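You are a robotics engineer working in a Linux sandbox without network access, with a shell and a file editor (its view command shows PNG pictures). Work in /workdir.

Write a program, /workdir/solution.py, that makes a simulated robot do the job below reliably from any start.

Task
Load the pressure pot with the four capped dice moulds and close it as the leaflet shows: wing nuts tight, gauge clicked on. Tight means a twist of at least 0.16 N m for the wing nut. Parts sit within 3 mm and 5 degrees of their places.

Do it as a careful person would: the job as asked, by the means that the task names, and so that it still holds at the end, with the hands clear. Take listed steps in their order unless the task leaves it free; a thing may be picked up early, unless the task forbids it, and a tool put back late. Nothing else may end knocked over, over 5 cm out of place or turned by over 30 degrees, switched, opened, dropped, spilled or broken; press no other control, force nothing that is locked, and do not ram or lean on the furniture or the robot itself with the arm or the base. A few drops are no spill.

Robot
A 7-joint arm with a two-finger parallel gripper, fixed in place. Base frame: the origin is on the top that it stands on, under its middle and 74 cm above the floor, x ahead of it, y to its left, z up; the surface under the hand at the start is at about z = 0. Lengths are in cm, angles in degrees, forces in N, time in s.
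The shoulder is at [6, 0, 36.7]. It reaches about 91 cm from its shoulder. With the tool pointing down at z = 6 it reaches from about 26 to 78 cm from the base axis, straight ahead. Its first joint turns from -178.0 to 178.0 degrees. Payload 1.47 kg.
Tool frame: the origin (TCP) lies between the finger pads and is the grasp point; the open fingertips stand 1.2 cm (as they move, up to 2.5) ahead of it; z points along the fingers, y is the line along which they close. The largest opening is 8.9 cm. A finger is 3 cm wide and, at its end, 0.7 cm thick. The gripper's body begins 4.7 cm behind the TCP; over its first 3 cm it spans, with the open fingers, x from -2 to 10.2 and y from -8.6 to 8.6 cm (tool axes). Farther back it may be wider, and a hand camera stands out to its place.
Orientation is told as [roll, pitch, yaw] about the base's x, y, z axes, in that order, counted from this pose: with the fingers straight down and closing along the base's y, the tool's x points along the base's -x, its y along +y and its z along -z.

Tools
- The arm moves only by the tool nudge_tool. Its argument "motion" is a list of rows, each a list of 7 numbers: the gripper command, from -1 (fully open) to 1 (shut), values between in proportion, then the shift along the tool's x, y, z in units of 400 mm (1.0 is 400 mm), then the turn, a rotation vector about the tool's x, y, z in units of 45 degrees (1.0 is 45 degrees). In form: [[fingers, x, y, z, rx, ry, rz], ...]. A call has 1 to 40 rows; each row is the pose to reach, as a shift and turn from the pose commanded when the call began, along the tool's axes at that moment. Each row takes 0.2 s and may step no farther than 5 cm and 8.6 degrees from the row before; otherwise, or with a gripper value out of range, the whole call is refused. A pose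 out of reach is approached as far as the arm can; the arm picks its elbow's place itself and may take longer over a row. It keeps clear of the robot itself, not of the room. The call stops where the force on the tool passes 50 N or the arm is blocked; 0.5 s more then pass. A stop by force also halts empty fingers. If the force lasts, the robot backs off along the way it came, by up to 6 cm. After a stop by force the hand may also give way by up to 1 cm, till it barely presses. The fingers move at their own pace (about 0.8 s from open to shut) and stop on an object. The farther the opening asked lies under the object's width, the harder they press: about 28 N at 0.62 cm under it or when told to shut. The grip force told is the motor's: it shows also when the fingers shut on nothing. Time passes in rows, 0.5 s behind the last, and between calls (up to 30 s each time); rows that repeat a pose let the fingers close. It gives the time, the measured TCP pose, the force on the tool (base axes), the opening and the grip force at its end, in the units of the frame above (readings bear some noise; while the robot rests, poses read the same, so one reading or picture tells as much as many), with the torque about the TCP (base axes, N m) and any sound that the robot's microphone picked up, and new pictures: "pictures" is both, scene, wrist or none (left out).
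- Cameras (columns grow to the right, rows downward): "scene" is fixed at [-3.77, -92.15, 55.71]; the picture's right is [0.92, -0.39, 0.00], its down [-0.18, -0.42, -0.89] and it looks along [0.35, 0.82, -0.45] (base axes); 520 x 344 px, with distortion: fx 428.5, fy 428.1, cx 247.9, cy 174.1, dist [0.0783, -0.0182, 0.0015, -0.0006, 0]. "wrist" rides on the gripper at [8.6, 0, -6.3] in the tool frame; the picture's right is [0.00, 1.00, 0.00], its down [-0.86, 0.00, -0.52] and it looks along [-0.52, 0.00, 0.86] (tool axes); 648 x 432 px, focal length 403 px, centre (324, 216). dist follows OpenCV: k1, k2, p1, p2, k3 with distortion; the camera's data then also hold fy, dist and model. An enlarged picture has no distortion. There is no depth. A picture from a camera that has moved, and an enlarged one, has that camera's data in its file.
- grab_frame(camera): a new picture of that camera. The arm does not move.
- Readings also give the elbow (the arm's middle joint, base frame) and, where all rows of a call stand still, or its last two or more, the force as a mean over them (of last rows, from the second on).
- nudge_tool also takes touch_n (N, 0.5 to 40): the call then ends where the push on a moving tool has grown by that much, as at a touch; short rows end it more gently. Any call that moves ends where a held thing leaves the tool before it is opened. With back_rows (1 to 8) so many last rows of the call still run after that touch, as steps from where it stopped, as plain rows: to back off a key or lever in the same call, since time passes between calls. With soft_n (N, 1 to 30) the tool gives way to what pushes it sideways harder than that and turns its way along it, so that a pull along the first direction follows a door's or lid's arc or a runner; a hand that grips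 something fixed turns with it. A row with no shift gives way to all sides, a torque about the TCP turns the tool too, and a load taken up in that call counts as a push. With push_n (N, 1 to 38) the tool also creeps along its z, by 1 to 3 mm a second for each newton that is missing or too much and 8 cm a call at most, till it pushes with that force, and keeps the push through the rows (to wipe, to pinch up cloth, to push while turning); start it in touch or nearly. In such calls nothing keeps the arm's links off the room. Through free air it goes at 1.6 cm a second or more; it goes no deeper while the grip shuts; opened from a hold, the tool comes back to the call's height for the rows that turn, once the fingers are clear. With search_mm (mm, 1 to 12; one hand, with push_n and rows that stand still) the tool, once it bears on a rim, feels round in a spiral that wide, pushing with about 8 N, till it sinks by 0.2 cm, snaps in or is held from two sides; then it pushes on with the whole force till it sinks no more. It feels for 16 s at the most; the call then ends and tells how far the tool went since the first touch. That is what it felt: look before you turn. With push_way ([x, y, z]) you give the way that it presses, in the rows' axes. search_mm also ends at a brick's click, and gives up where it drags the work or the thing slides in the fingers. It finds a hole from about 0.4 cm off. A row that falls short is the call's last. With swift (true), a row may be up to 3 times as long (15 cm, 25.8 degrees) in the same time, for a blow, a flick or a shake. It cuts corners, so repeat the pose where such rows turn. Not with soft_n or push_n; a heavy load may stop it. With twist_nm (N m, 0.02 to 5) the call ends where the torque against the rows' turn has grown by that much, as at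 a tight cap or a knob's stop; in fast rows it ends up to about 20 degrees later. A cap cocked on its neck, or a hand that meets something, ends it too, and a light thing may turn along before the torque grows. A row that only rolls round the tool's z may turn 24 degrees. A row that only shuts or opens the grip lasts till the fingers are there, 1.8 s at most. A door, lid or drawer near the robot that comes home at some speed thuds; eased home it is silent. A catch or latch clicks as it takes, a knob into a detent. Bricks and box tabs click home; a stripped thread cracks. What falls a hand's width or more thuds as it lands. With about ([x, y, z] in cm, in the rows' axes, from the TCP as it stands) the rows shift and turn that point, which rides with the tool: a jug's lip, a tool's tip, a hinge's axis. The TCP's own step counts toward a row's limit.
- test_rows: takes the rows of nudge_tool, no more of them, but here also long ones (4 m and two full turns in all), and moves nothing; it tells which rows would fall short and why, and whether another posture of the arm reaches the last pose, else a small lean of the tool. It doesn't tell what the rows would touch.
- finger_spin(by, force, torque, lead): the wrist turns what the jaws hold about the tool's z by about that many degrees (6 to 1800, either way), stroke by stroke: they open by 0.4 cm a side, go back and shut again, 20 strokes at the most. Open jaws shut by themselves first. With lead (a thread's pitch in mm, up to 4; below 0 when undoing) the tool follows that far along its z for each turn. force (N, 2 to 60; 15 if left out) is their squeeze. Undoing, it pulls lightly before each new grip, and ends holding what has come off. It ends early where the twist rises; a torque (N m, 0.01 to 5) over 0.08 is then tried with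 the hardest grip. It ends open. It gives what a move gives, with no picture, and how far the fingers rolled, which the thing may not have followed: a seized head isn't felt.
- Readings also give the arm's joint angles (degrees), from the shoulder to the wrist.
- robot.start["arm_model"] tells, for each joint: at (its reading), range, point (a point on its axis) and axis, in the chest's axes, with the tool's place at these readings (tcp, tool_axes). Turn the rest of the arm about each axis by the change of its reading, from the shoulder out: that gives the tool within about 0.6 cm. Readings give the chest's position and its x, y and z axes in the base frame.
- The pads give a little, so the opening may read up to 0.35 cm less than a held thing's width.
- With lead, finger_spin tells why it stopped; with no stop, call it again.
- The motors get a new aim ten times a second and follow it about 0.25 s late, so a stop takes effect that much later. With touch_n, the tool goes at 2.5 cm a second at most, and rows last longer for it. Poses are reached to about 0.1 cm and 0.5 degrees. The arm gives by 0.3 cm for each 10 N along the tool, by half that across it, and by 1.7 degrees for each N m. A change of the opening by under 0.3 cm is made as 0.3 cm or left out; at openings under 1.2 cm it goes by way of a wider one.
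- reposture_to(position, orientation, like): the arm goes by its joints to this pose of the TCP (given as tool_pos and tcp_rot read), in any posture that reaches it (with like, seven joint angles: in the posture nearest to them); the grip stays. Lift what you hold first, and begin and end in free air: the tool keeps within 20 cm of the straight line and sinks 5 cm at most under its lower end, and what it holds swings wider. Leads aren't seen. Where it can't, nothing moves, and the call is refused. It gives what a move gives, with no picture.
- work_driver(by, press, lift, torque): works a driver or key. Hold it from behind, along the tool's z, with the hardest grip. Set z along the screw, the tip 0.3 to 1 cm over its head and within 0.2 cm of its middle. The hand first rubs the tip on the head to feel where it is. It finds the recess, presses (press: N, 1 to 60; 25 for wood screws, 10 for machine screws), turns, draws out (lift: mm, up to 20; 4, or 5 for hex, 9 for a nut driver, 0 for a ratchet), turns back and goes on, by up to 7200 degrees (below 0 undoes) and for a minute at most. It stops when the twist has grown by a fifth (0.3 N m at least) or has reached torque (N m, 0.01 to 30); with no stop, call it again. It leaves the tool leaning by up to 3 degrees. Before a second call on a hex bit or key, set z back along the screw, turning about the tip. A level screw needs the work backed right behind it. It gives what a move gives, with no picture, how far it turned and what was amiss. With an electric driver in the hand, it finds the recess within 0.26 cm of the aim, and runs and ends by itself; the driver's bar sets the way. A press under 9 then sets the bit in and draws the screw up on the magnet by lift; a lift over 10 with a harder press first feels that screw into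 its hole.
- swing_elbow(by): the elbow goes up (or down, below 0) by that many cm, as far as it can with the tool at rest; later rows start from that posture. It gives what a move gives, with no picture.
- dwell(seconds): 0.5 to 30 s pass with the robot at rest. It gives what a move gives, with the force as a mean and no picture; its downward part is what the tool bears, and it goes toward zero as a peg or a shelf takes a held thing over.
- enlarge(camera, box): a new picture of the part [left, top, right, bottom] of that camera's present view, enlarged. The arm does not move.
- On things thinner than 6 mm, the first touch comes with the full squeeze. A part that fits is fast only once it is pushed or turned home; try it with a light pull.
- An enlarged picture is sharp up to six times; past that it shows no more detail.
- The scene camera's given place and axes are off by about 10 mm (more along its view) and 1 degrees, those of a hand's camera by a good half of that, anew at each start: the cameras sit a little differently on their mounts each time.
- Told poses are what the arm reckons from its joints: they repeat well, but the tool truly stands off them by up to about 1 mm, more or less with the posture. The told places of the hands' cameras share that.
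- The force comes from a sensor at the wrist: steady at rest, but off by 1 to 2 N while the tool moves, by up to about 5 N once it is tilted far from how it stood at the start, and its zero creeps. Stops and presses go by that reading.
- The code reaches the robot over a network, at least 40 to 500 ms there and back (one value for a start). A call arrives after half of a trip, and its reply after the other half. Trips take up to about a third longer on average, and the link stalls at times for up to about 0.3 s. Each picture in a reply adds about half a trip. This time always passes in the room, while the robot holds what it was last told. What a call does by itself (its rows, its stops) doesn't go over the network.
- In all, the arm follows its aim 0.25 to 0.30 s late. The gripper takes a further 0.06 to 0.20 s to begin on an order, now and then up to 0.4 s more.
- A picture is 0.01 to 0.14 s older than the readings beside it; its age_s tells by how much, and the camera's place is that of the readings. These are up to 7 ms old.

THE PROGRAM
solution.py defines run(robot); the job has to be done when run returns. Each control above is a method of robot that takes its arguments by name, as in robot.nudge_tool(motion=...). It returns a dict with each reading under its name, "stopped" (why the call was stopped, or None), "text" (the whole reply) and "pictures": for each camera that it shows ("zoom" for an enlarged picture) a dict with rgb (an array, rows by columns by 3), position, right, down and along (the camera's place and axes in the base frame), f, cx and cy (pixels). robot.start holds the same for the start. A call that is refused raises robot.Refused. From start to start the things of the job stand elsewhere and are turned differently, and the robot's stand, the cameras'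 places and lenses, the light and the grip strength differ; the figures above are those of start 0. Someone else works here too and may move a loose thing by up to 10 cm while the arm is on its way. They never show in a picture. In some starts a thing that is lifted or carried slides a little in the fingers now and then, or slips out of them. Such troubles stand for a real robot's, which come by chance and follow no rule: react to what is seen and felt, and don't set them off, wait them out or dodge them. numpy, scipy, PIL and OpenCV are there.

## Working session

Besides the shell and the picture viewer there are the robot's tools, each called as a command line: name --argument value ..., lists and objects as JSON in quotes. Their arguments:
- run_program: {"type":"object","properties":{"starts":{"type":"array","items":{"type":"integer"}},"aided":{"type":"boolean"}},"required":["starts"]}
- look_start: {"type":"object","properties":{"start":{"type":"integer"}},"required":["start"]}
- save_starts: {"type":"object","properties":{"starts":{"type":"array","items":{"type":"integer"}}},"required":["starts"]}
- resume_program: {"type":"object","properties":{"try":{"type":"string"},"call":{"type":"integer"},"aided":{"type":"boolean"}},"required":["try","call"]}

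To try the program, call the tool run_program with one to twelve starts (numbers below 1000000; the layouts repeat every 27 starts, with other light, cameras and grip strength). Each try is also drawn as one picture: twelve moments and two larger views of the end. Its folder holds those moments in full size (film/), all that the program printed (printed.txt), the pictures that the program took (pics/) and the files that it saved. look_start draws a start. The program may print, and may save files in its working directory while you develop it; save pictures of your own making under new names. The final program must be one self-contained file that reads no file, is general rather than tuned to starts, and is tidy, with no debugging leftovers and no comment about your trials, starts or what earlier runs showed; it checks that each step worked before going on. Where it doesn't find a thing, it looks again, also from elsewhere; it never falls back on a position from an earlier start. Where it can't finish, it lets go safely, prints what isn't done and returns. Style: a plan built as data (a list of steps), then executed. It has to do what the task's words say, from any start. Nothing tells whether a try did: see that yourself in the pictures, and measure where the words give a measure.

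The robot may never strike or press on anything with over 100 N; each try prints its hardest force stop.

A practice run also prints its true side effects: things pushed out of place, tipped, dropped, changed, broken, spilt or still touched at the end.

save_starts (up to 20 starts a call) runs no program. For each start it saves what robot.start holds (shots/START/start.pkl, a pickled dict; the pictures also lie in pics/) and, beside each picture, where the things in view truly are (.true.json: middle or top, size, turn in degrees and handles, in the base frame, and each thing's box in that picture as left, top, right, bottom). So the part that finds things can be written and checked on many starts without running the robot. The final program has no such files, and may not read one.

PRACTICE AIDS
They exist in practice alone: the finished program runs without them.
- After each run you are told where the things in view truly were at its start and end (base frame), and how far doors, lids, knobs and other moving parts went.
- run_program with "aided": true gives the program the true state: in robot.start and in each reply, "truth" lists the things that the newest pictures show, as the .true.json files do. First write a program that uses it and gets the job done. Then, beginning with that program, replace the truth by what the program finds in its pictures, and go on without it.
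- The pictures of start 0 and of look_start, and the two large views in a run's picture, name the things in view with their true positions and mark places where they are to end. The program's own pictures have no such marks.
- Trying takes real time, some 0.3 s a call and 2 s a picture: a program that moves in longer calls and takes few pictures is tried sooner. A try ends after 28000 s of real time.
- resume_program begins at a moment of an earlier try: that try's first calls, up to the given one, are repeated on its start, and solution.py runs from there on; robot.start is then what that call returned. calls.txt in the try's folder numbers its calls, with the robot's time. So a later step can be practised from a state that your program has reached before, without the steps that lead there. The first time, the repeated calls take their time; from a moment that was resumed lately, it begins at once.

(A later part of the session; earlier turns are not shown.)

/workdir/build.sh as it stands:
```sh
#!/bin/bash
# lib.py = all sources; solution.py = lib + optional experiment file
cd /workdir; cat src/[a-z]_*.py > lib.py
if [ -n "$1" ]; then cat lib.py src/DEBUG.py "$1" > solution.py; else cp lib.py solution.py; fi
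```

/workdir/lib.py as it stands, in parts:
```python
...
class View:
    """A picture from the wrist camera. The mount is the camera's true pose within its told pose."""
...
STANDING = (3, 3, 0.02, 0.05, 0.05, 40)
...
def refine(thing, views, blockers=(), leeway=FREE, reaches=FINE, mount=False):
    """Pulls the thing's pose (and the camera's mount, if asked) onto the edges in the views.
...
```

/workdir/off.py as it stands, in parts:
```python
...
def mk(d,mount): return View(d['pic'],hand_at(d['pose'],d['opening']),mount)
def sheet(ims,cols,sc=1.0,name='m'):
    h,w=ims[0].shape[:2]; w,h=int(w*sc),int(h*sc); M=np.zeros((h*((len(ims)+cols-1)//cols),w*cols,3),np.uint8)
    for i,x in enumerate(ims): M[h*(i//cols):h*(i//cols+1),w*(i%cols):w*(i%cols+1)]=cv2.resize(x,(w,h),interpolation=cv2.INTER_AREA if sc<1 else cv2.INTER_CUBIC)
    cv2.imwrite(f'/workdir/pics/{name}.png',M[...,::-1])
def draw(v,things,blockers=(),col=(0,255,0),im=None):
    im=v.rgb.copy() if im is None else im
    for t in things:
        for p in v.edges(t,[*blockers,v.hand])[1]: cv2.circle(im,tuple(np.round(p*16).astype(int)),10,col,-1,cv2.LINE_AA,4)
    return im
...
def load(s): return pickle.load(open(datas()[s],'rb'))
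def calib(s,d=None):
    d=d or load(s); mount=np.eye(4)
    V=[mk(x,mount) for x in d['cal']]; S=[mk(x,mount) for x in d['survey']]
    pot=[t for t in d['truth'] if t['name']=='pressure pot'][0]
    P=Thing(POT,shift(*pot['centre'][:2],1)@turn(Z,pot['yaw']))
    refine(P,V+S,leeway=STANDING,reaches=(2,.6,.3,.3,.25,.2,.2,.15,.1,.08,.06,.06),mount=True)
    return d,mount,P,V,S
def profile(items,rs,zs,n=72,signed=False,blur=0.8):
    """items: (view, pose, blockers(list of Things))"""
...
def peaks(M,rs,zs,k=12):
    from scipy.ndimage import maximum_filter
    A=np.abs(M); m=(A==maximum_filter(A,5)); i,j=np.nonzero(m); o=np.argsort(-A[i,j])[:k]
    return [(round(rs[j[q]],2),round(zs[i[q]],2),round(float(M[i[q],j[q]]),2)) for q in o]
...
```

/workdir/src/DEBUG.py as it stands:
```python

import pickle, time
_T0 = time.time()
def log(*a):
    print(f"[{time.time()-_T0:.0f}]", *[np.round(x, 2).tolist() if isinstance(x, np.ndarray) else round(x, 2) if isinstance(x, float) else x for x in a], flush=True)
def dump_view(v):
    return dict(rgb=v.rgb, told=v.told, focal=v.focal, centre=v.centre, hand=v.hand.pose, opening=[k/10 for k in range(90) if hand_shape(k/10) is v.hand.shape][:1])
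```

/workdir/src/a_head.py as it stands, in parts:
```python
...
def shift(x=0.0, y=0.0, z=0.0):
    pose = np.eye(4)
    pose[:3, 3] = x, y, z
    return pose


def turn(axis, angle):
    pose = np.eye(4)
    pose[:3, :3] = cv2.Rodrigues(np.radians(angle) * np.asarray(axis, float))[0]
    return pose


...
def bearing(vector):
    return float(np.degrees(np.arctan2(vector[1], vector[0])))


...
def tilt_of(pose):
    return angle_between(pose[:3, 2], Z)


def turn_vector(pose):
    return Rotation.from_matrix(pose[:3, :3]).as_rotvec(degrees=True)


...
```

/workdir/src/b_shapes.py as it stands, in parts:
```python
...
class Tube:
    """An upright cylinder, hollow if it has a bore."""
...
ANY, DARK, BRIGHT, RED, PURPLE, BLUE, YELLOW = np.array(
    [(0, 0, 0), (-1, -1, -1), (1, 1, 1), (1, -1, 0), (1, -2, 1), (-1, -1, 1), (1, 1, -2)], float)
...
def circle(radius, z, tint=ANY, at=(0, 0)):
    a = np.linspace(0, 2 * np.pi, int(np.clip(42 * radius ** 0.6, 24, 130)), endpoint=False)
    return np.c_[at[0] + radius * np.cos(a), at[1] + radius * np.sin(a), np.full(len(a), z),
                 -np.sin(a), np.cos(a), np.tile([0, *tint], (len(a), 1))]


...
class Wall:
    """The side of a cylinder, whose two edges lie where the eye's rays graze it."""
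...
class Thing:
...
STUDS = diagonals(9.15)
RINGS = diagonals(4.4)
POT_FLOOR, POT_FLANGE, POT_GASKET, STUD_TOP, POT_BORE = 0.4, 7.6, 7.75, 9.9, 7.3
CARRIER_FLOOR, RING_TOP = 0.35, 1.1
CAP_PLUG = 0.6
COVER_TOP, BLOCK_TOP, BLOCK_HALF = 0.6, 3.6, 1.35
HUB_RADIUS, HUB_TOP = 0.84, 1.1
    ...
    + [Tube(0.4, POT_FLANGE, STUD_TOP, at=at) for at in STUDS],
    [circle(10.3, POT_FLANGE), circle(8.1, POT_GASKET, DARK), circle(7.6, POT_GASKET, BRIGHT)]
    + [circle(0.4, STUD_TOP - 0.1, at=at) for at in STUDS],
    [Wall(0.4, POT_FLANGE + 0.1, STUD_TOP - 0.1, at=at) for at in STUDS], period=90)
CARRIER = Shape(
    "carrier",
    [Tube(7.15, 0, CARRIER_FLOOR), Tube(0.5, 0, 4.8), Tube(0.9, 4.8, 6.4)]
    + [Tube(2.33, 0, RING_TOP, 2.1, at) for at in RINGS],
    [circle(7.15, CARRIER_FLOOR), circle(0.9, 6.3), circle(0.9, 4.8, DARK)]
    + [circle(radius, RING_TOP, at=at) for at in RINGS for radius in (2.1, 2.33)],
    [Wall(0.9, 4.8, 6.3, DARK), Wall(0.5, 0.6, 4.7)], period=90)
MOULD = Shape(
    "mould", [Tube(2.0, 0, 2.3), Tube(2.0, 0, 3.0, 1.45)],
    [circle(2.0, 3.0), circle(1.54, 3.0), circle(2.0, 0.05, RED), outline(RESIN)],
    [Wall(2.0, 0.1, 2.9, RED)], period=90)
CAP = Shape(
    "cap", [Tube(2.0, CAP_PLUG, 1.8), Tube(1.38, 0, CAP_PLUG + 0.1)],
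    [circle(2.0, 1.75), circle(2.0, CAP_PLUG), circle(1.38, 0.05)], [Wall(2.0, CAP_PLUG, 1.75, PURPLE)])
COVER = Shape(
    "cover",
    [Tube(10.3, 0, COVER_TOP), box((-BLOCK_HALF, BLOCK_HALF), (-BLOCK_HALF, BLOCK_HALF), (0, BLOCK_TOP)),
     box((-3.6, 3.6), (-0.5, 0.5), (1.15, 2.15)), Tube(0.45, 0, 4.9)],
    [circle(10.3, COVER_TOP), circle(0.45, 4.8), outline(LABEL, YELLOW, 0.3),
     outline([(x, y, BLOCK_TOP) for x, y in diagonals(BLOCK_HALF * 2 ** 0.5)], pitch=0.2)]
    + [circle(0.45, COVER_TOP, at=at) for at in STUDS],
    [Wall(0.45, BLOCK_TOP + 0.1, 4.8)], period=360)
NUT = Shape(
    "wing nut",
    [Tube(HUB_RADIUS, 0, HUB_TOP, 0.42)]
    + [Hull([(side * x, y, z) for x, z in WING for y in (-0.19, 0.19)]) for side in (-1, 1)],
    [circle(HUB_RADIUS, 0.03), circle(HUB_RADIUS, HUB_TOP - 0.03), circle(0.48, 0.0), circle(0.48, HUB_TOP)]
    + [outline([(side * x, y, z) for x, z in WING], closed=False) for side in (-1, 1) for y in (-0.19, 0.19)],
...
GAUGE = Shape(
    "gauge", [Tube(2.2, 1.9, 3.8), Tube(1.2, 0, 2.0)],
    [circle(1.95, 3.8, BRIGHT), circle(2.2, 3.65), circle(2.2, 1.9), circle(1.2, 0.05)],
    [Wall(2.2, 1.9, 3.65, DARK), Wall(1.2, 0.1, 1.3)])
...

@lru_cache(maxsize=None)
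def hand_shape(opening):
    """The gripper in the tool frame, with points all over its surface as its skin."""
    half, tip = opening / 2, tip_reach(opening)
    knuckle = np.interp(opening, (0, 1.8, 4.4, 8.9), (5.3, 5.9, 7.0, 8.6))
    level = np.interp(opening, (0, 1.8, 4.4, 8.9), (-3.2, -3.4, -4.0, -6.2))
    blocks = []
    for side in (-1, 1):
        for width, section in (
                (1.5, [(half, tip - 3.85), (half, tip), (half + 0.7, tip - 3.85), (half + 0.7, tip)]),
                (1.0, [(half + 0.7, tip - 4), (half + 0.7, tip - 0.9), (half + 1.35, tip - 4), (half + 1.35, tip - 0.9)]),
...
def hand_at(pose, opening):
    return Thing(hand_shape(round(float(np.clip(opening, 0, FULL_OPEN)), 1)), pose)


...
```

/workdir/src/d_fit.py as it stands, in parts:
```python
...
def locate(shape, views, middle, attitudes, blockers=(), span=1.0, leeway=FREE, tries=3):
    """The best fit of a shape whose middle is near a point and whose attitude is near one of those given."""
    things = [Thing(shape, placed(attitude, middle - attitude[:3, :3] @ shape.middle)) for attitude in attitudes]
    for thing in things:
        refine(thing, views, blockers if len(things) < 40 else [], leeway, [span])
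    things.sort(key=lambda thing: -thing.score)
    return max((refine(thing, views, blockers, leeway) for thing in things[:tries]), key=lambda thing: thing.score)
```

View /workdir/pics/m.png

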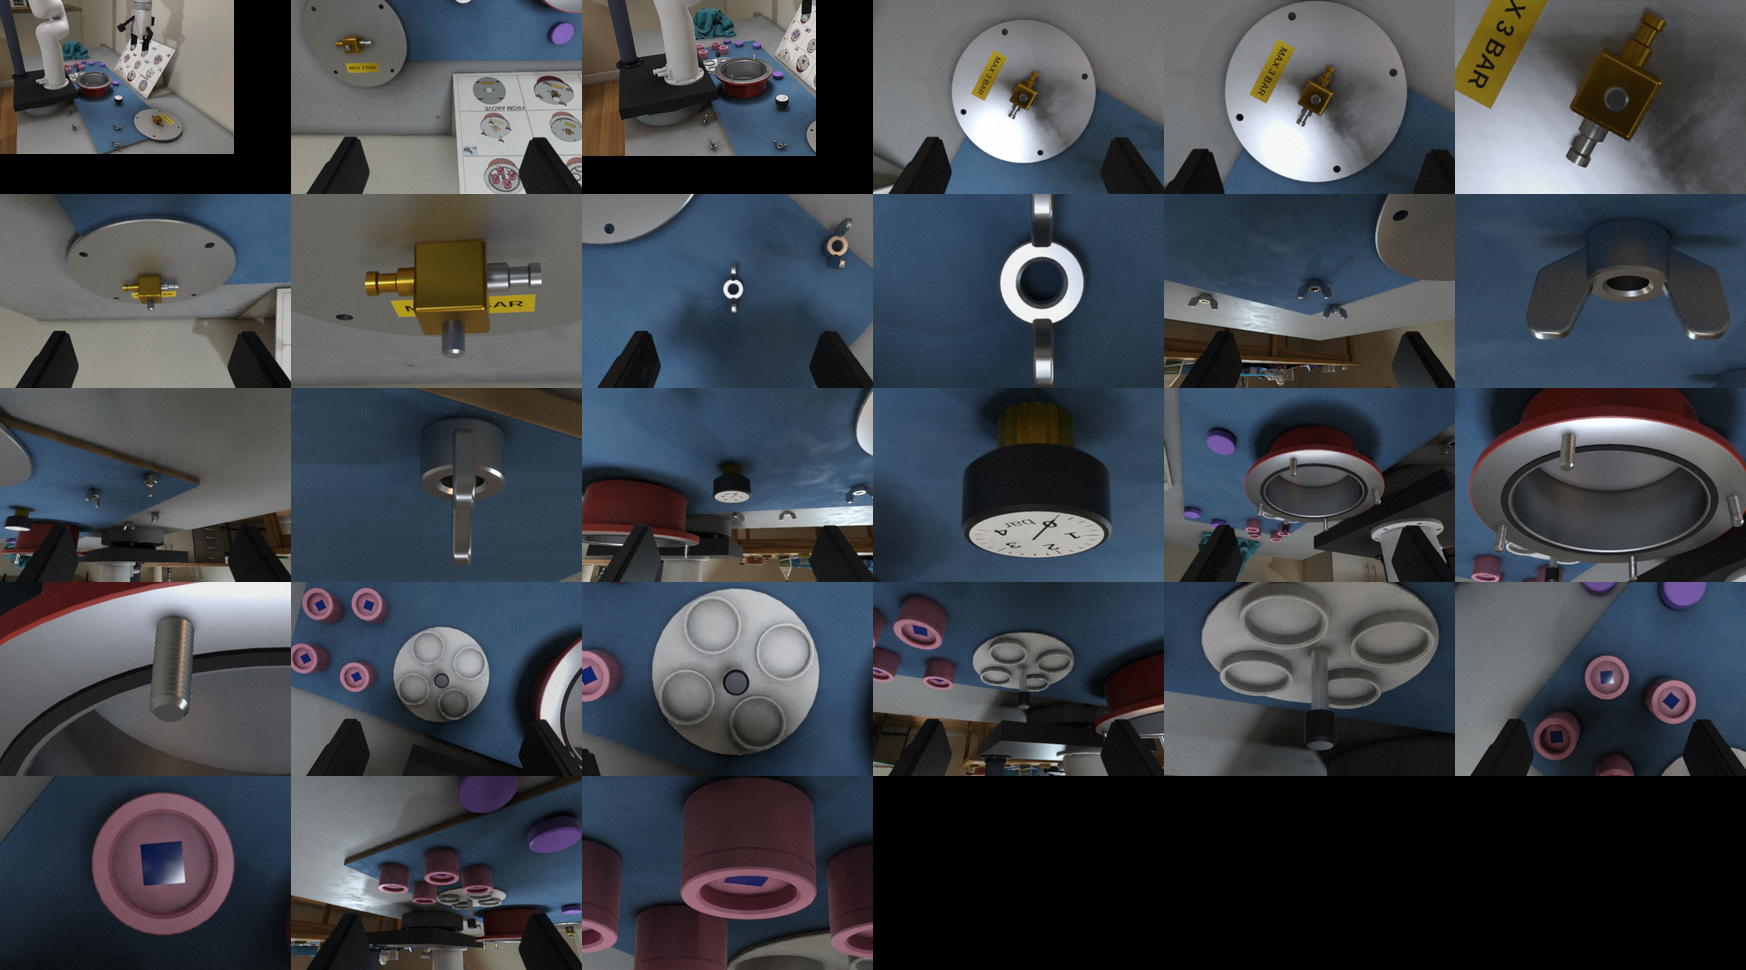

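```bash
cd /workdir && sed -i 's/POT_FLOOR, POT_FLANGE, POT_GASKET, STUD_TOP, POT_BORE = .*/POT_FLOOR, POT_FLANGE, POT_GASKET, STUD_TOP, POT_BORE = 0.85, 7.7, 7.82, 9.9, 7.4/; s/circle(0.4, STUD_TOP - 0.1, at=at)/circle(0.33, STUD_TOP, at=at)/; s/circle(10.3, POT_FLANGE)/circle(10.27, POT_FLANGE)/' src/b_shapes.py && ./build.sh && cat >> off.py <<'E'
import json
def fromfile(f,mount):
    p=json.load(open(f[:-3]+'json')); p['rgb']=cv2.imread(f)[...,::-1]
    return View(p,hand_at(shift(0,0,500),8.8),mount)
def fl(L): return [tuple(float(y) for y in x) for x in L]
E
cat > t5.py <<'E'
from off import *
d,mount,P,V,S=calib(0); print(mount[:3,3],turn_vector(mount))
F=lambda *n:[fromfile(glob.glob(f'runs/006_start0/pics/{k:03d}_*.png')[0],mount) for k in n]
ims=[];pr=[]
def go(shape,x,y,yaw,views,rs,zs,extra=()):
    T=Thing(shape,shift(x,y,1)@turn(Z,yaw)); refine(T,views,leeway=STANDING,reaches=(.5,.25,.2,.1,.08,.06,.06))
    print(shape.name,round(T.score,2),T.pose[:3,3],round(bearing(T.pose[:3,0]),1))
    M=profile([(v,T.pose,[]) for v in views],rs,zs,blur=1.0); print(fl(peaks(M,rs,zs,10)))
    ims.extend(draw(v,[T]) for v in views[:2]); return T
A=np.arange
T=go(COVER,42.8,-37.9,91,F(6,11,5,10,3),A(9.8,10.8,.02),A(-.2,1.2,.02))
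rs,zs=A(.2,.7,.02),A(0,1,.02);print('holes',fl(peaks(profile([(v,T.pose@shift(*at),[]) for v in F(5,10,3) for at in STUDS],rs,zs),rs,zs,3)))
rs,zs=A(.2,.7,.02),A(4.4,5.3,.02);print('nip',fl(peaks(profile([(v,T.pose,[]) for v in F(6,11)],rs,zs),rs,zs,3)))
T=go(CARRIER,22.5,21,-90,F(46,51,45,50)+V[:1]+V[3:],A(6.8,7.5,.02),A(-.2,1,.02))
rs,zs=A(1.8,2.6,.02),A(0,1.6,.02);print('rings',fl(peaks(profile([(v,T.pose@shift(*at),[]) for v in F(46,51) for at in RINGS],rs,zs),rs,zs,6)))
rs,zs=A(.3,1.2,.02),A(4.3,6.8,.02);print('knob',fl(peaks(profile([(v,T.pose,[]) for v in F(46,51)],rs,zs),rs,zs,6)))
T=go(MOULD,28.2,33.4,135,F(56,62,55,60),A(1.1,2.3,.02),A(-.3,3.3,.02))
T=go(GAUGE,33.6,-17,135,F(33,32)+V[:1]+V[5:],A(.9,2.5,.02),A(-.3,4.1,.02))
T=go(NUT,24.7,-34.6,-49,F(17,22,15,21),A(.2,1.1,.02),A(-.3,1.5,.02))
sheet(ims,4,.75)
E
python3 t5.py
```

```text
[-0.37  0.24  0.46] [-0.08 -0.65  0.13]
cover 0.69 [ 42.79 -37.77   1.01] 91.1
[(10.34, 0.56, 1.88), (10.58, -0.1, 1.51), (10.76, 0.42, 0.67), (10.64, 0.84, 0.57), (10.54, 0.7, 0.57), (10.54, 0.98, 0.55), (10.6, 1.06, 0.54), (9.8, -0.08, 0.44), (9.96, 0.08, 0.41), (9.9, 0.76, 0.38)]
holes [(0.4, 0.58, 2.31)]
nip [(0.46, 4.58, 1.2), (0.46, 4.86, 1.18), (0.46, 4.72, 1.18)]
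carrier 0.51 [22.51 21.11  1.  ] -89.8
[(7.18, 0.44, 1.98), (6.88, -0.2, 0.97)]
rings [(2.16, 1.14, 1.14), (2.16, 1.36, 0.99), (2.38, 1.32, 0.93), (2.28, 0.46, 0.91), (2.16, 0.34, 0.91), (2.3, 0.28, 0.85)]
knob [(0.72, 6.5, 1.77), (0.86, 6.58, 1.64), (0.88, 6.44, 1.53), (0.84, 5.94, 1.32), (0.82, 6.24, 1.28), (0.82, 6.12, 1.27)]
mould 0.61 [28.19 33.37  1.02] 133.8
[(2.02, 2.96, 1.84), (1.48, 2.84, 1.62), (1.42, 2.94, 1.61), (1.26, 2.96, 1.33), (1.1, 2.56, 1.27), (2.12, 2.66, 1.21), (1.38, 2.56, 1.19), (1.82, 2.22, 1.13), (1.28, 3.24, 1.11), (1.44, 3.26, 1.11)]
gauge 0.42 [ 33.49 -16.88   1.04] 135.0
[(2.0, 3.86, 2.35), (1.5, 2.92, 1.0), (1.52, 3.0, 0.98), (1.32, 2.56, 0.97), (1.26, 2.6, 0.97), (2.22, 2.02, 0.96), (1.34, 2.84, 0.95), (0.9, 3.3, 0.95), (1.12, 2.64, 0.94), (1.44, 4.06, 0.94)]
wing nut 0.62 [ 24.73 -34.47   1.06] -49.4
[(0.52, 1.16, 2.14), (0.42, 1.1, 2.07), (0.52, 1.02, 2.03), (0.82, 1.16, 1.91), (0.5, 1.28, 1.86), (0.82, 1.08, 1.85), (0.5, 1.38, 1.8), (0.52, 0.84, 1.77), (0.44, 1.2, 1.77), (0.82, 1.32, 1.74)]
```

View /workdir/pics/m.png

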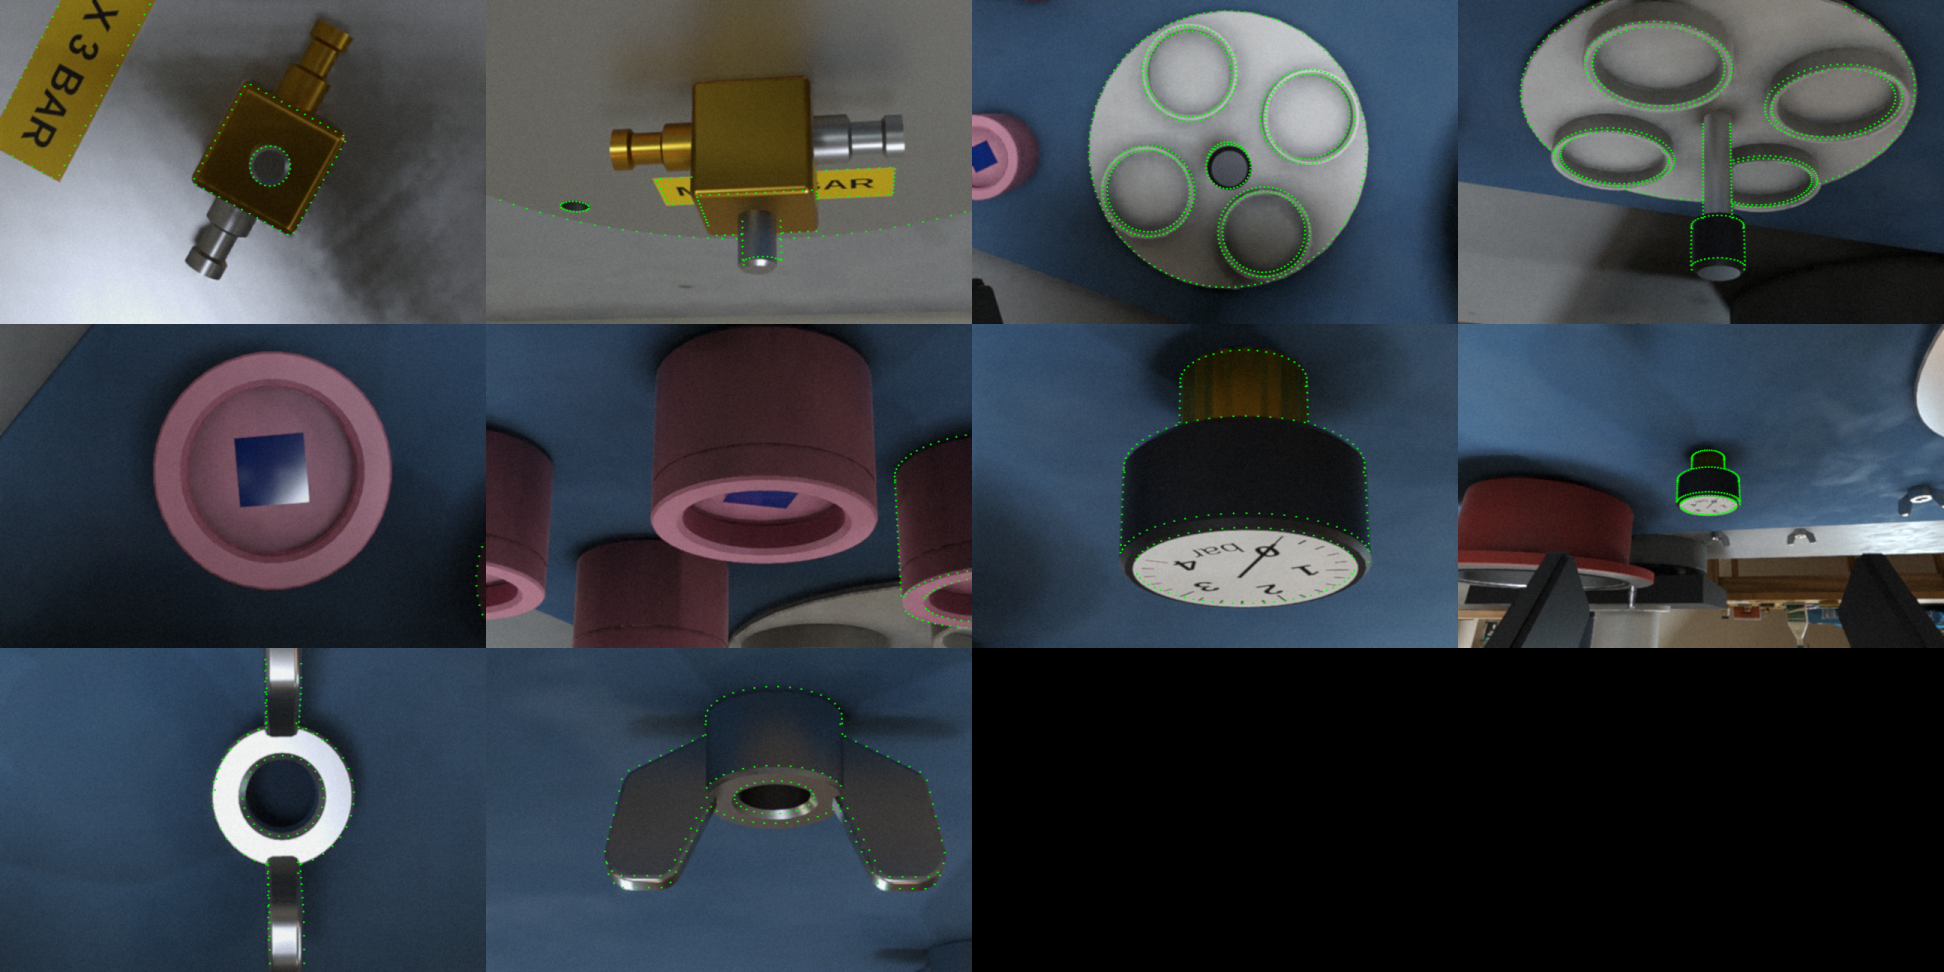

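```bash
cd /workdir && python3 - <<'E'
s=open('src/b_shapes.py').read()
s=s.replace("CARRIER_FLOOR, RING_TOP = 0.35, 1.1","CARRIER_FLOOR, RING_TOP = 0.4, 1.2")
s=s.replace("Tube(2.33, 0, RING_TOP, 2.1, at)","Tube(2.36, 0, RING_TOP, 2.15, at)").replace("for radius in (2.1, 2.33)","for radius in (2.15, 2.36)")
s=s.replace("[circle(7.15, CARRIER_FLOOR), circle(0.9, 6.3), circle(0.9, 4.8, DARK)]","[circle(7.15, CARRIER_FLOOR), circle(0.73, 6.4), circle(0.9, 4.8, DARK)]")
s=s.replace("circle(0.45, COVER_TOP, at=at)","circle(0.42, COVER_TOP, at=at)").replace("circle(1.95, 3.8, BRIGHT)","circle(1.99, 3.8, BRIGHT)")
s=s.replace("circle(0.48, 0.0), circle(0.48, HUB_TOP)","circle(0.52, 0.0), circle(0.52, HUB_TOP)")
open('src/b_shapes.py','w').write(s)
E
./build.sh; cat > t6.py <<'E'
from off import *
ims=[];items=[];mi=[]
for s in (4,14,15):
    d,mount,P,V,S=calib(s)
    for t,g in d['round']:
        print(s,t['name'],t['centre'],t['tilt'],t['foot_top_z'])
        ims+=[x['pic']['rgb'] for x in g]
sheet(ims,4,.7)
E
python3 t6.py; python3 - <<'E'
import json,glob
for s in range(27):
    T=[]
    for f in glob.glob(f'/workdir/shots/{s}/pics/*.true.json'):
        j=json.load(open(f)); T+= j if isinstance(j,list) else j.get('things',j.get('truth',[]))
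    o={t['name']:(t['centre'],t['yaw']) for t in T if t['name'] in('pressure pot','pot leaflet','pot cover')}
    print(s,o.get('pressure pot'),o.get('pot leaflet'),o.get('pot cover'),sorted({t['name'] for t in T}-{'pressure pot','pot leaflet','pot cover','wing nut','dice mould','mould cap','mould carrier','pressure gauge'}))
E
```

```text
4 mould cap [40.6, 34.8, 1.5] 41 [-1.0, 4.1]
14 mould cap [48.3, 19.3, 1.4] 26 [-0.6, 3.4]
15 mould cap [45.8, 35.0, 1.4] 33 [-0.6, 3.5]
15 dice mould [36.1, 35.7, 2.0] 19 [-0.1, 4.2]
0 ([26.5, 0.0, 6.0], -90.0) None ([42.8, -37.9, 3.5], 91.0) []
1 ([26.5, -20.0, 6.0], -90.0) None ([37.5, -57.5, 3.5], -35.0) []
2 ([26.5, -10.0, 6.0], -90.0) None ([39.6, -48.0, 3.5], -42.0) []
3 None None ([38.4, -50.2, 3.5], -38.0) ['teal t-shirt']
4 ([26.5, -10.0, 6.0], -90.0) ([59.1, -11.2, 13.3], -88.0) ([39.4, -49.4, 3.5], 16.0) []
5 ([26.5, 10.0, 6.0], -90.0) None ([35.0, -22.5, 3.5], -90.0) []
6 ([26.5, -10.0, 6.0], -90.0) None ([38.9, -49.6, 3.5], -150.0) []
7 None ([58.5, -1.7, 13.3], -90.0) ([36.4, -40.9, 3.5], 96.0) []
8 ([25.8, -11.7, 6.0], -135.0) ([47.5, -36.1, 13.3], -134.0) ([11.9, -34.1, 3.5], 135.0) []
9 None ([59.4, -9.1, 13.3], -91.0) ([35.0, -42.5, 3.5], -90.0) []
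10 ([26.5, 10.0, 6.0], -90.0) ([59.5, 8.3, 13.3], -90.0) ([42.0, -28.8, 3.5], 94.0) ['blue carrying board']
11 ([26.5, -10.0, 6.0], -90.0) ([58.8, -10.2, 13.3], -89.0) ([35.0, -42.5, 3.5], -90.0) []
12 ([26.5, -10.0, 6.0], -90.0) None ([39.8, -47.3, 3.5], 104.0) []
13 ([26.5, -10.0, 6.0], -90.0) None ([35.8, -50.5, 3.5], -167.0) ['blue carrying board']
14 ([26.5, -10.0, 6.0], -90.0) ([58.5, -10.0, 13.3], -90.0) ([37.3, -48.2, 3.5], 115.0) []
15 ([26.5, -10.0, 6.0], -90.0) ([59.1, -9.6, 13.3], -89.0) ([43.3, -47.5, 3.5], 90.0) ['blue carrying board']
16 None None ([37.5, -48.9, 3.5], -160.0) []
17 None ([59.2, -11.0, 13.3], -92.0) ([37.3, -48.9, 3.5], 30.0) []
18 ([26.5, -10.0, 6.0], -90.0) ([58.7, -10.2, 13.3], -90.0) ([38.1, -48.4, 3.5], -86.0) []
19 None ([58.5, -10.0, 13.3], -90.0) ([36.9, -51.5, 3.5], -172.0) []
20 None ([59.9, -2.0, 13.3], -91.0) ([39.4, -39.2, 3.5], -122.0) []
21 ([26.5, -10.0, 6.0], -90.0) ([58.5, -10.0, 13.3], -90.0) ([38.6, -49.5, 3.5], -171.0) []
22 None None ([37.2, -51.3, 3.5], -69.0) ['teal t-shirt']
23 ([26.5, 10.0, 6.0], -90.0) ([59.4, 7.5, 13.3], -90.0) ([38.3, -32.3, 3.5], -8.0) ['blue carrying board']
24 None None ([33.2, -48.9, 3.5], -175.0) []
25 ([26.5, -10.0, 6.0], -90.0) None ([43.9, -45.3, 3.5], 169.0) []
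26 ([26.5, 20.0, 6.0], -90.0) ([59.1, 19.8, 13.3], -88.0) ([41.2, -18.2, 3.5], -109.0) ['blue carrying board']
```

View /workdir/pics/m.png

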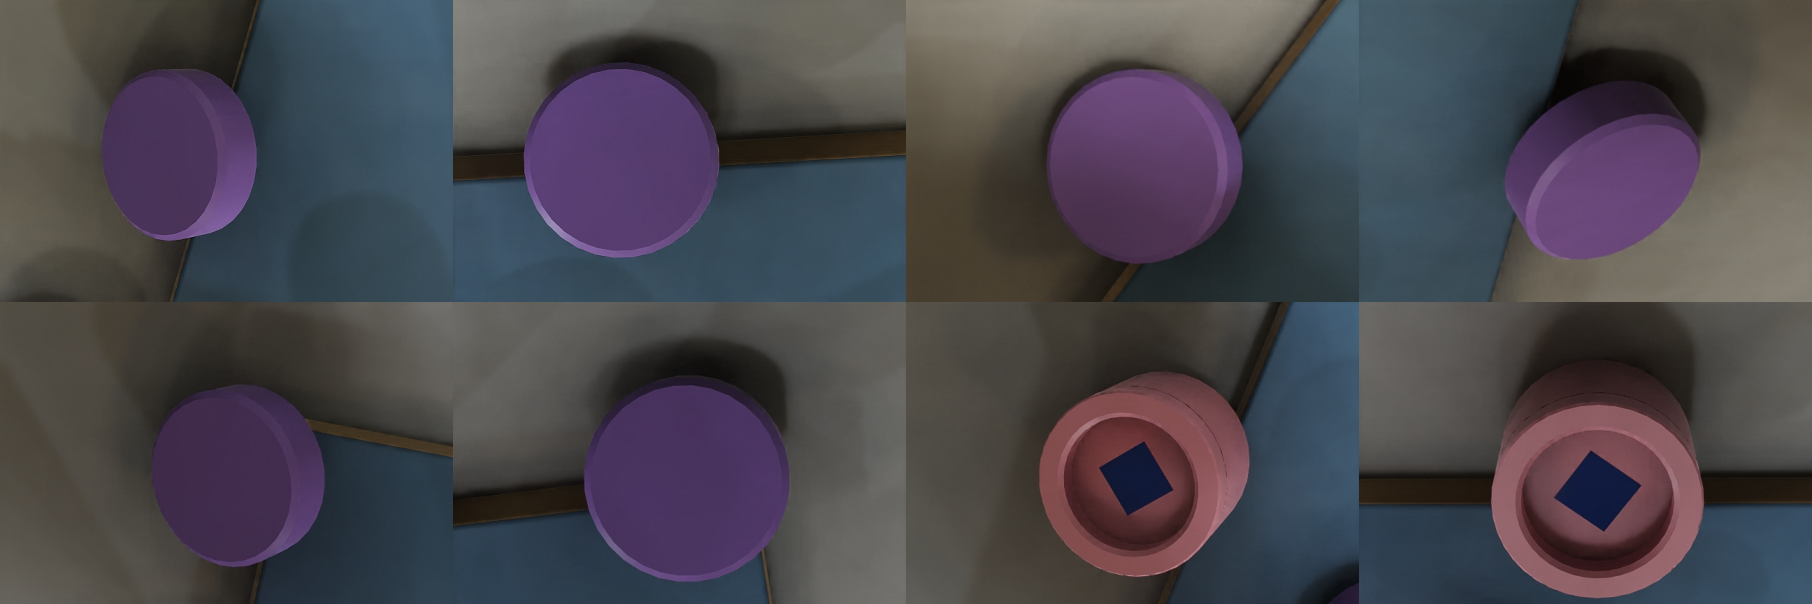

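```bash
cd /workdir && python3 - <<'E'
s=open('src/b_shapes.py').read()
s=s.replace('''"cap", [Tube(2.0, CAP_PLUG, 1.8), Tube(1.38, 0, CAP_PLUG + 0.1)],
    [circle(2.0, 1.75), circle(2.0, CAP_PLUG), circle(1.38, 0.05)], [Wall(2.0, CAP_PLUG, 1.75, PURPLE)])''','''"cap", [Tube(2.0, CAP_PLUG, 1.65), Tube(1.86, 1, 1.8), Tube(1.38, 0, 1)],
    [circle(1.85, 1.8), circle(2.0, 1.65), circle(2.0, CAP_PLUG), circle(1.38, 0.05)],
    [Wall(2.0, CAP_PLUG, 1.65, PURPLE)])''')
open('src/b_shapes.py','w').write(s)
s=open('src/d_fit.py').read()
s+='''

@lru_cache
def attitudes(shape, tilts):
    """Attitudes with these tilts, close enough together for a fit to find any between them."""
    step = 20 if shape is NUT else 30
    spins = range(0, int(shape.period), step) if shape.period else [0]
    return [turn(Z, heading) @ turn(Y, tilt) @ turn(Z, spin) for tilt in tilts for spin in spins
            for heading in np.linspace(0, 360, max(1, int(360 / step * np.sin(np.radians(tilt)))), endpoint=False)]
'''
open('src/d_fit.py','w').write(s)
E
./build.sh; cat > t6.py <<'E'
from off import *
ims=[];items=[];mi=[]
rng=np.random.default_rng(0)
for s in (4,14,15):
    d,mount,P,V,S=calib(s)
    for t,g in d['round']:
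        sh=CAP if 'cap' in t['name'] else MOULD
        vs=[mk(x,mount) for x in g]; t0=time.time()
        T=locate(sh,vs,np.array(t['centre'])+rng.normal(0,.4,3),attitudes(sh,(0,25,50)),span=1.5,tries=5)
        print(s,t['name'],t['centre'],t['tilt'],T.middle,round(tilt_of(T.pose),1),round(T.score,2),round(time.time()-t0,1))
        ims+=[draw(v,[T]) for v in vs]
        if sh is CAP: items+=[(v,T.pose,[]) for v in vs]
rs,zs=np.arange(1.2,2.2,.02),np.arange(-.2,2.1,.02)
print(fl(peaks(profile(items,rs,zs),rs,zs)))
sheet(ims,4,.7)
E
python3 t6.py
cat > t7.py <<'E'
from off import *
ims=[]
rng=np.random.default_rng(0)
A=attitudes(NUT,(0,25,50,90,120)); print(len(A))
for s in map(int,sys.argv[1:]):
    d,mount,P,V,S=calib(s)
    for t,g in d['nuts']:
        vs=[mk(x,mount) for x in g]; t0=time.time()
        if not vs: continue
        c=np.array(t['centre'])+rng.normal(0,.4,3)
        T0=locate(NUT,vs,c,attitudes(NUT,(0,)),span=1.5,tries=3)
        T=locate(NUT,vs,c,A,span=1.5,tries=10)
        print(s,len(vs),t['centre'],t['tilt'],t['yaw'],'| err',T.middle-t['centre'],round(tilt_of(T.pose),1),round(bearing(T.pose[:3,0])),round(T.score,2),'up',round(T0.score,2),round(time.time()-t0,1))
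        if t['tilt']>5: ims+=[draw(v,[T]) for v in vs]
sheet(ims,4,.7,'m2')
E
python3 t7.py 0 2 5 11 14 15 23 26
```

```text
4 mould cap [40.6, 34.8, 1.5] 41 [40.72 34.65  1.64] 40.4 0.91 0.7
14 mould cap [48.3, 19.3, 1.4] 26 [48.34 19.36  1.46] 24.9 0.7 0.4
15 mould cap [45.8, 35.0, 1.4] 33 [45.75 34.97  1.54] 33.3 0.87 0.4
15 dice mould [36.1, 35.7, 2.0] 19 [36.06 35.68  2.17] 18.1 0.83 0.6
[(2.0, 1.66, 1.74), (1.86, 1.8, 1.56), (2.02, 0.6, 1.19), (2.02, 0.92, 0.82), (2.12, 1.08, 0.75), (1.9, 1.54, 0.72), (2.16, 0.86, 0.71), (2.18, 1.28, 0.56), (2.0, -0.12, 0.54), (2.2, 0.22, 0.46), (2.14, 0.14, 0.46), (2.2, -0.14, 0.45)]
486
0 2 [9.1, -14.2, 1.1] 0 66.0 | err [0.06 0.08 0.11] 3.1 68 0.61 up 0.5 3.0
0 2 [24.7, -34.6, 2.1] 0 -49.0 | err [0.05 0.11 0.13] 2.5 141 0.47 up 0.47 3.0
0 2 [8.3, -26.2, 1.1] 0 103.0 | err [0.05 0.1  0.12] 1.5 103 0.71 up 0.71 3.3
0 2 [20.4, -42.9, 2.1] 0 -58.0 | err [0.04 0.08 0.13] 0.5 122 0.74 up 0.74 3.1
2 2 [11.3, -43.9, 1.1] 0 -82.0 | err [0.09 0.02 0.07] 1.0 98 0.76 up 0.76 3.1
2 2 [9.3, -30.2, 1.1] 0 137.0 | err [ 0.06 -0.01  0.09] 0.5 137 0.77 up 0.77 3.0
2 2 [15.0, -30.3, 2.1] 0 -75.0 | err [0.07 0.02 0.09] 1.1 105 0.75 up 0.75 3.2
2 2 [19.3, -56.6, 0.7] 121 -4.0 | err [0.14 0.04 0.19] 119.2 -5 0.75 up 0.25 3.1
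5 2 [8.9, -16.2, 1.1] 0 20.0 | err [ 0.06 -0.04  0.13] 1.4 20 0.71 up 0.71 3.5
5 2 [22.1, -5.2, 2.1] 0 -18.0 | err [0.06 0.03 0.1 ] 0.7 162 0.73 up 0.73 3.1
5 2 [10.1, -27.2, 1.1] 0 -144.0 | err [ 0.07 -0.01  0.14] 1.7 36 0.76 up 0.76 3.2
5 2 [17.1, -33.5, 2.1] 0 60.0 | err [0.06 0.01 0.13] 1.1 60 0.8 up 0.8 3.2
11 2 [9.1, -29.9, 1.1] 0 99.0 | err [-0.01  0.09  0.09] 0.7 100 0.73 up 0.73 3.3
11 2 [8.9, -46.8, 1.1] 0 -85.0 | err [-0.03  0.11  0.05] 0.7 95 0.78 up 0.78 3.1
11 2 [19.0, -24.1, 2.1] 0 14.0 | err [-0.03  0.07  0.14] 0.9 14 0.79 up 0.79 3.0
11 2 [12.7, -54.5, 1.5] 49 -104.0 | err [0.01 0.13 0.1 ] 48.5 -105 0.81 up 0.35 3.0
14 2 [11.5, -35.4, 1.2] 8 -148.0 | err [0.15 0.04 0.11] 8.1 32 0.78 up 0.78 3.1
14 2 [11.7, -45.4, 1.3] 19 177.0 | err [0.13 0.02 0.06] 18.6 -4 0.77 up 0.77 3.0
14 2 [14.7, -24.5, 2.1] 0 -21.0 | err [0.08 0.07 0.09] 0.8 159 0.75 up 0.75 3.0
14 2 [26.3, -28.0, 2.1] 0 40.0 | err [0.1  0.06 0.1 ] 0.8 40 0.76 up 0.76 2.9
15 2 [10.2, -29.8, 0.7] 121 98.0 | err [0.04 0.03 0.15] 120.9 -82 0.79 up 0.25 2.8
15 2 [24.5, -25.3, 2.1] 0 -96.0 | err [-0.01 -0.    0.11] 0.2 84 0.79 up 0.79 2.9
15 2 [10.8, -22.6, 0.8] 90 -85.0 | err [ 0.07 -0.02  0.2 ] 89.1 -85 0.77 up 0.28 3.0
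15 2 [13.6, -50.9, 2.1] 0 -144.0 | err [0.04 0.02 0.1 ] 0.9 37 0.79 up 0.79 3.0
23 2 [9.1, -17.0, 1.1] 0 -3.0 | err [-0.01 -0.03  0.22] 1.3 -4 0.78 up 0.78 2.9
23 2 [15.2, -23.1, 2.1] 0 94.0 | err [-0.03  0.    0.11] 0.8 95 0.73 up 0.73 3.0
23 2 [10.1, -21.2, 1.1] 0 -13.0 | err [ 0.01 -0.03  0.22] 1.2 167 0.75 up 0.75 3.0
23 2 [20.4, -35.3, 1.3] 13 -57.0 | err [-0.04 -0.01  0.1 ] 13.6 124 0.79 up 0.79 3.0
26 2 [9.1, -15.2, 1.1] 0 -39.0 | err [-0.03 -0.06  0.08] 0.4 140 0.74 up 0.74 3.0
26 2 [25.0, 2.0, 2.1] 0 -62.0 | err [-0.03 -0.04  0.08] 1.0 119 0.75 up 0.75 2.9
26 2 [23.4, -25.9, 0.7] 121 15.0 | err [-0.08 -0.09  0.1 ] 122.6 15 0.75 up 0.24 2.9
26 2 [16.7, 6.2, 2.1] 0 -106.0 | err [-0.04 -0.08  0.07] 0.5 73 0.73 up 0.73 3.0
```

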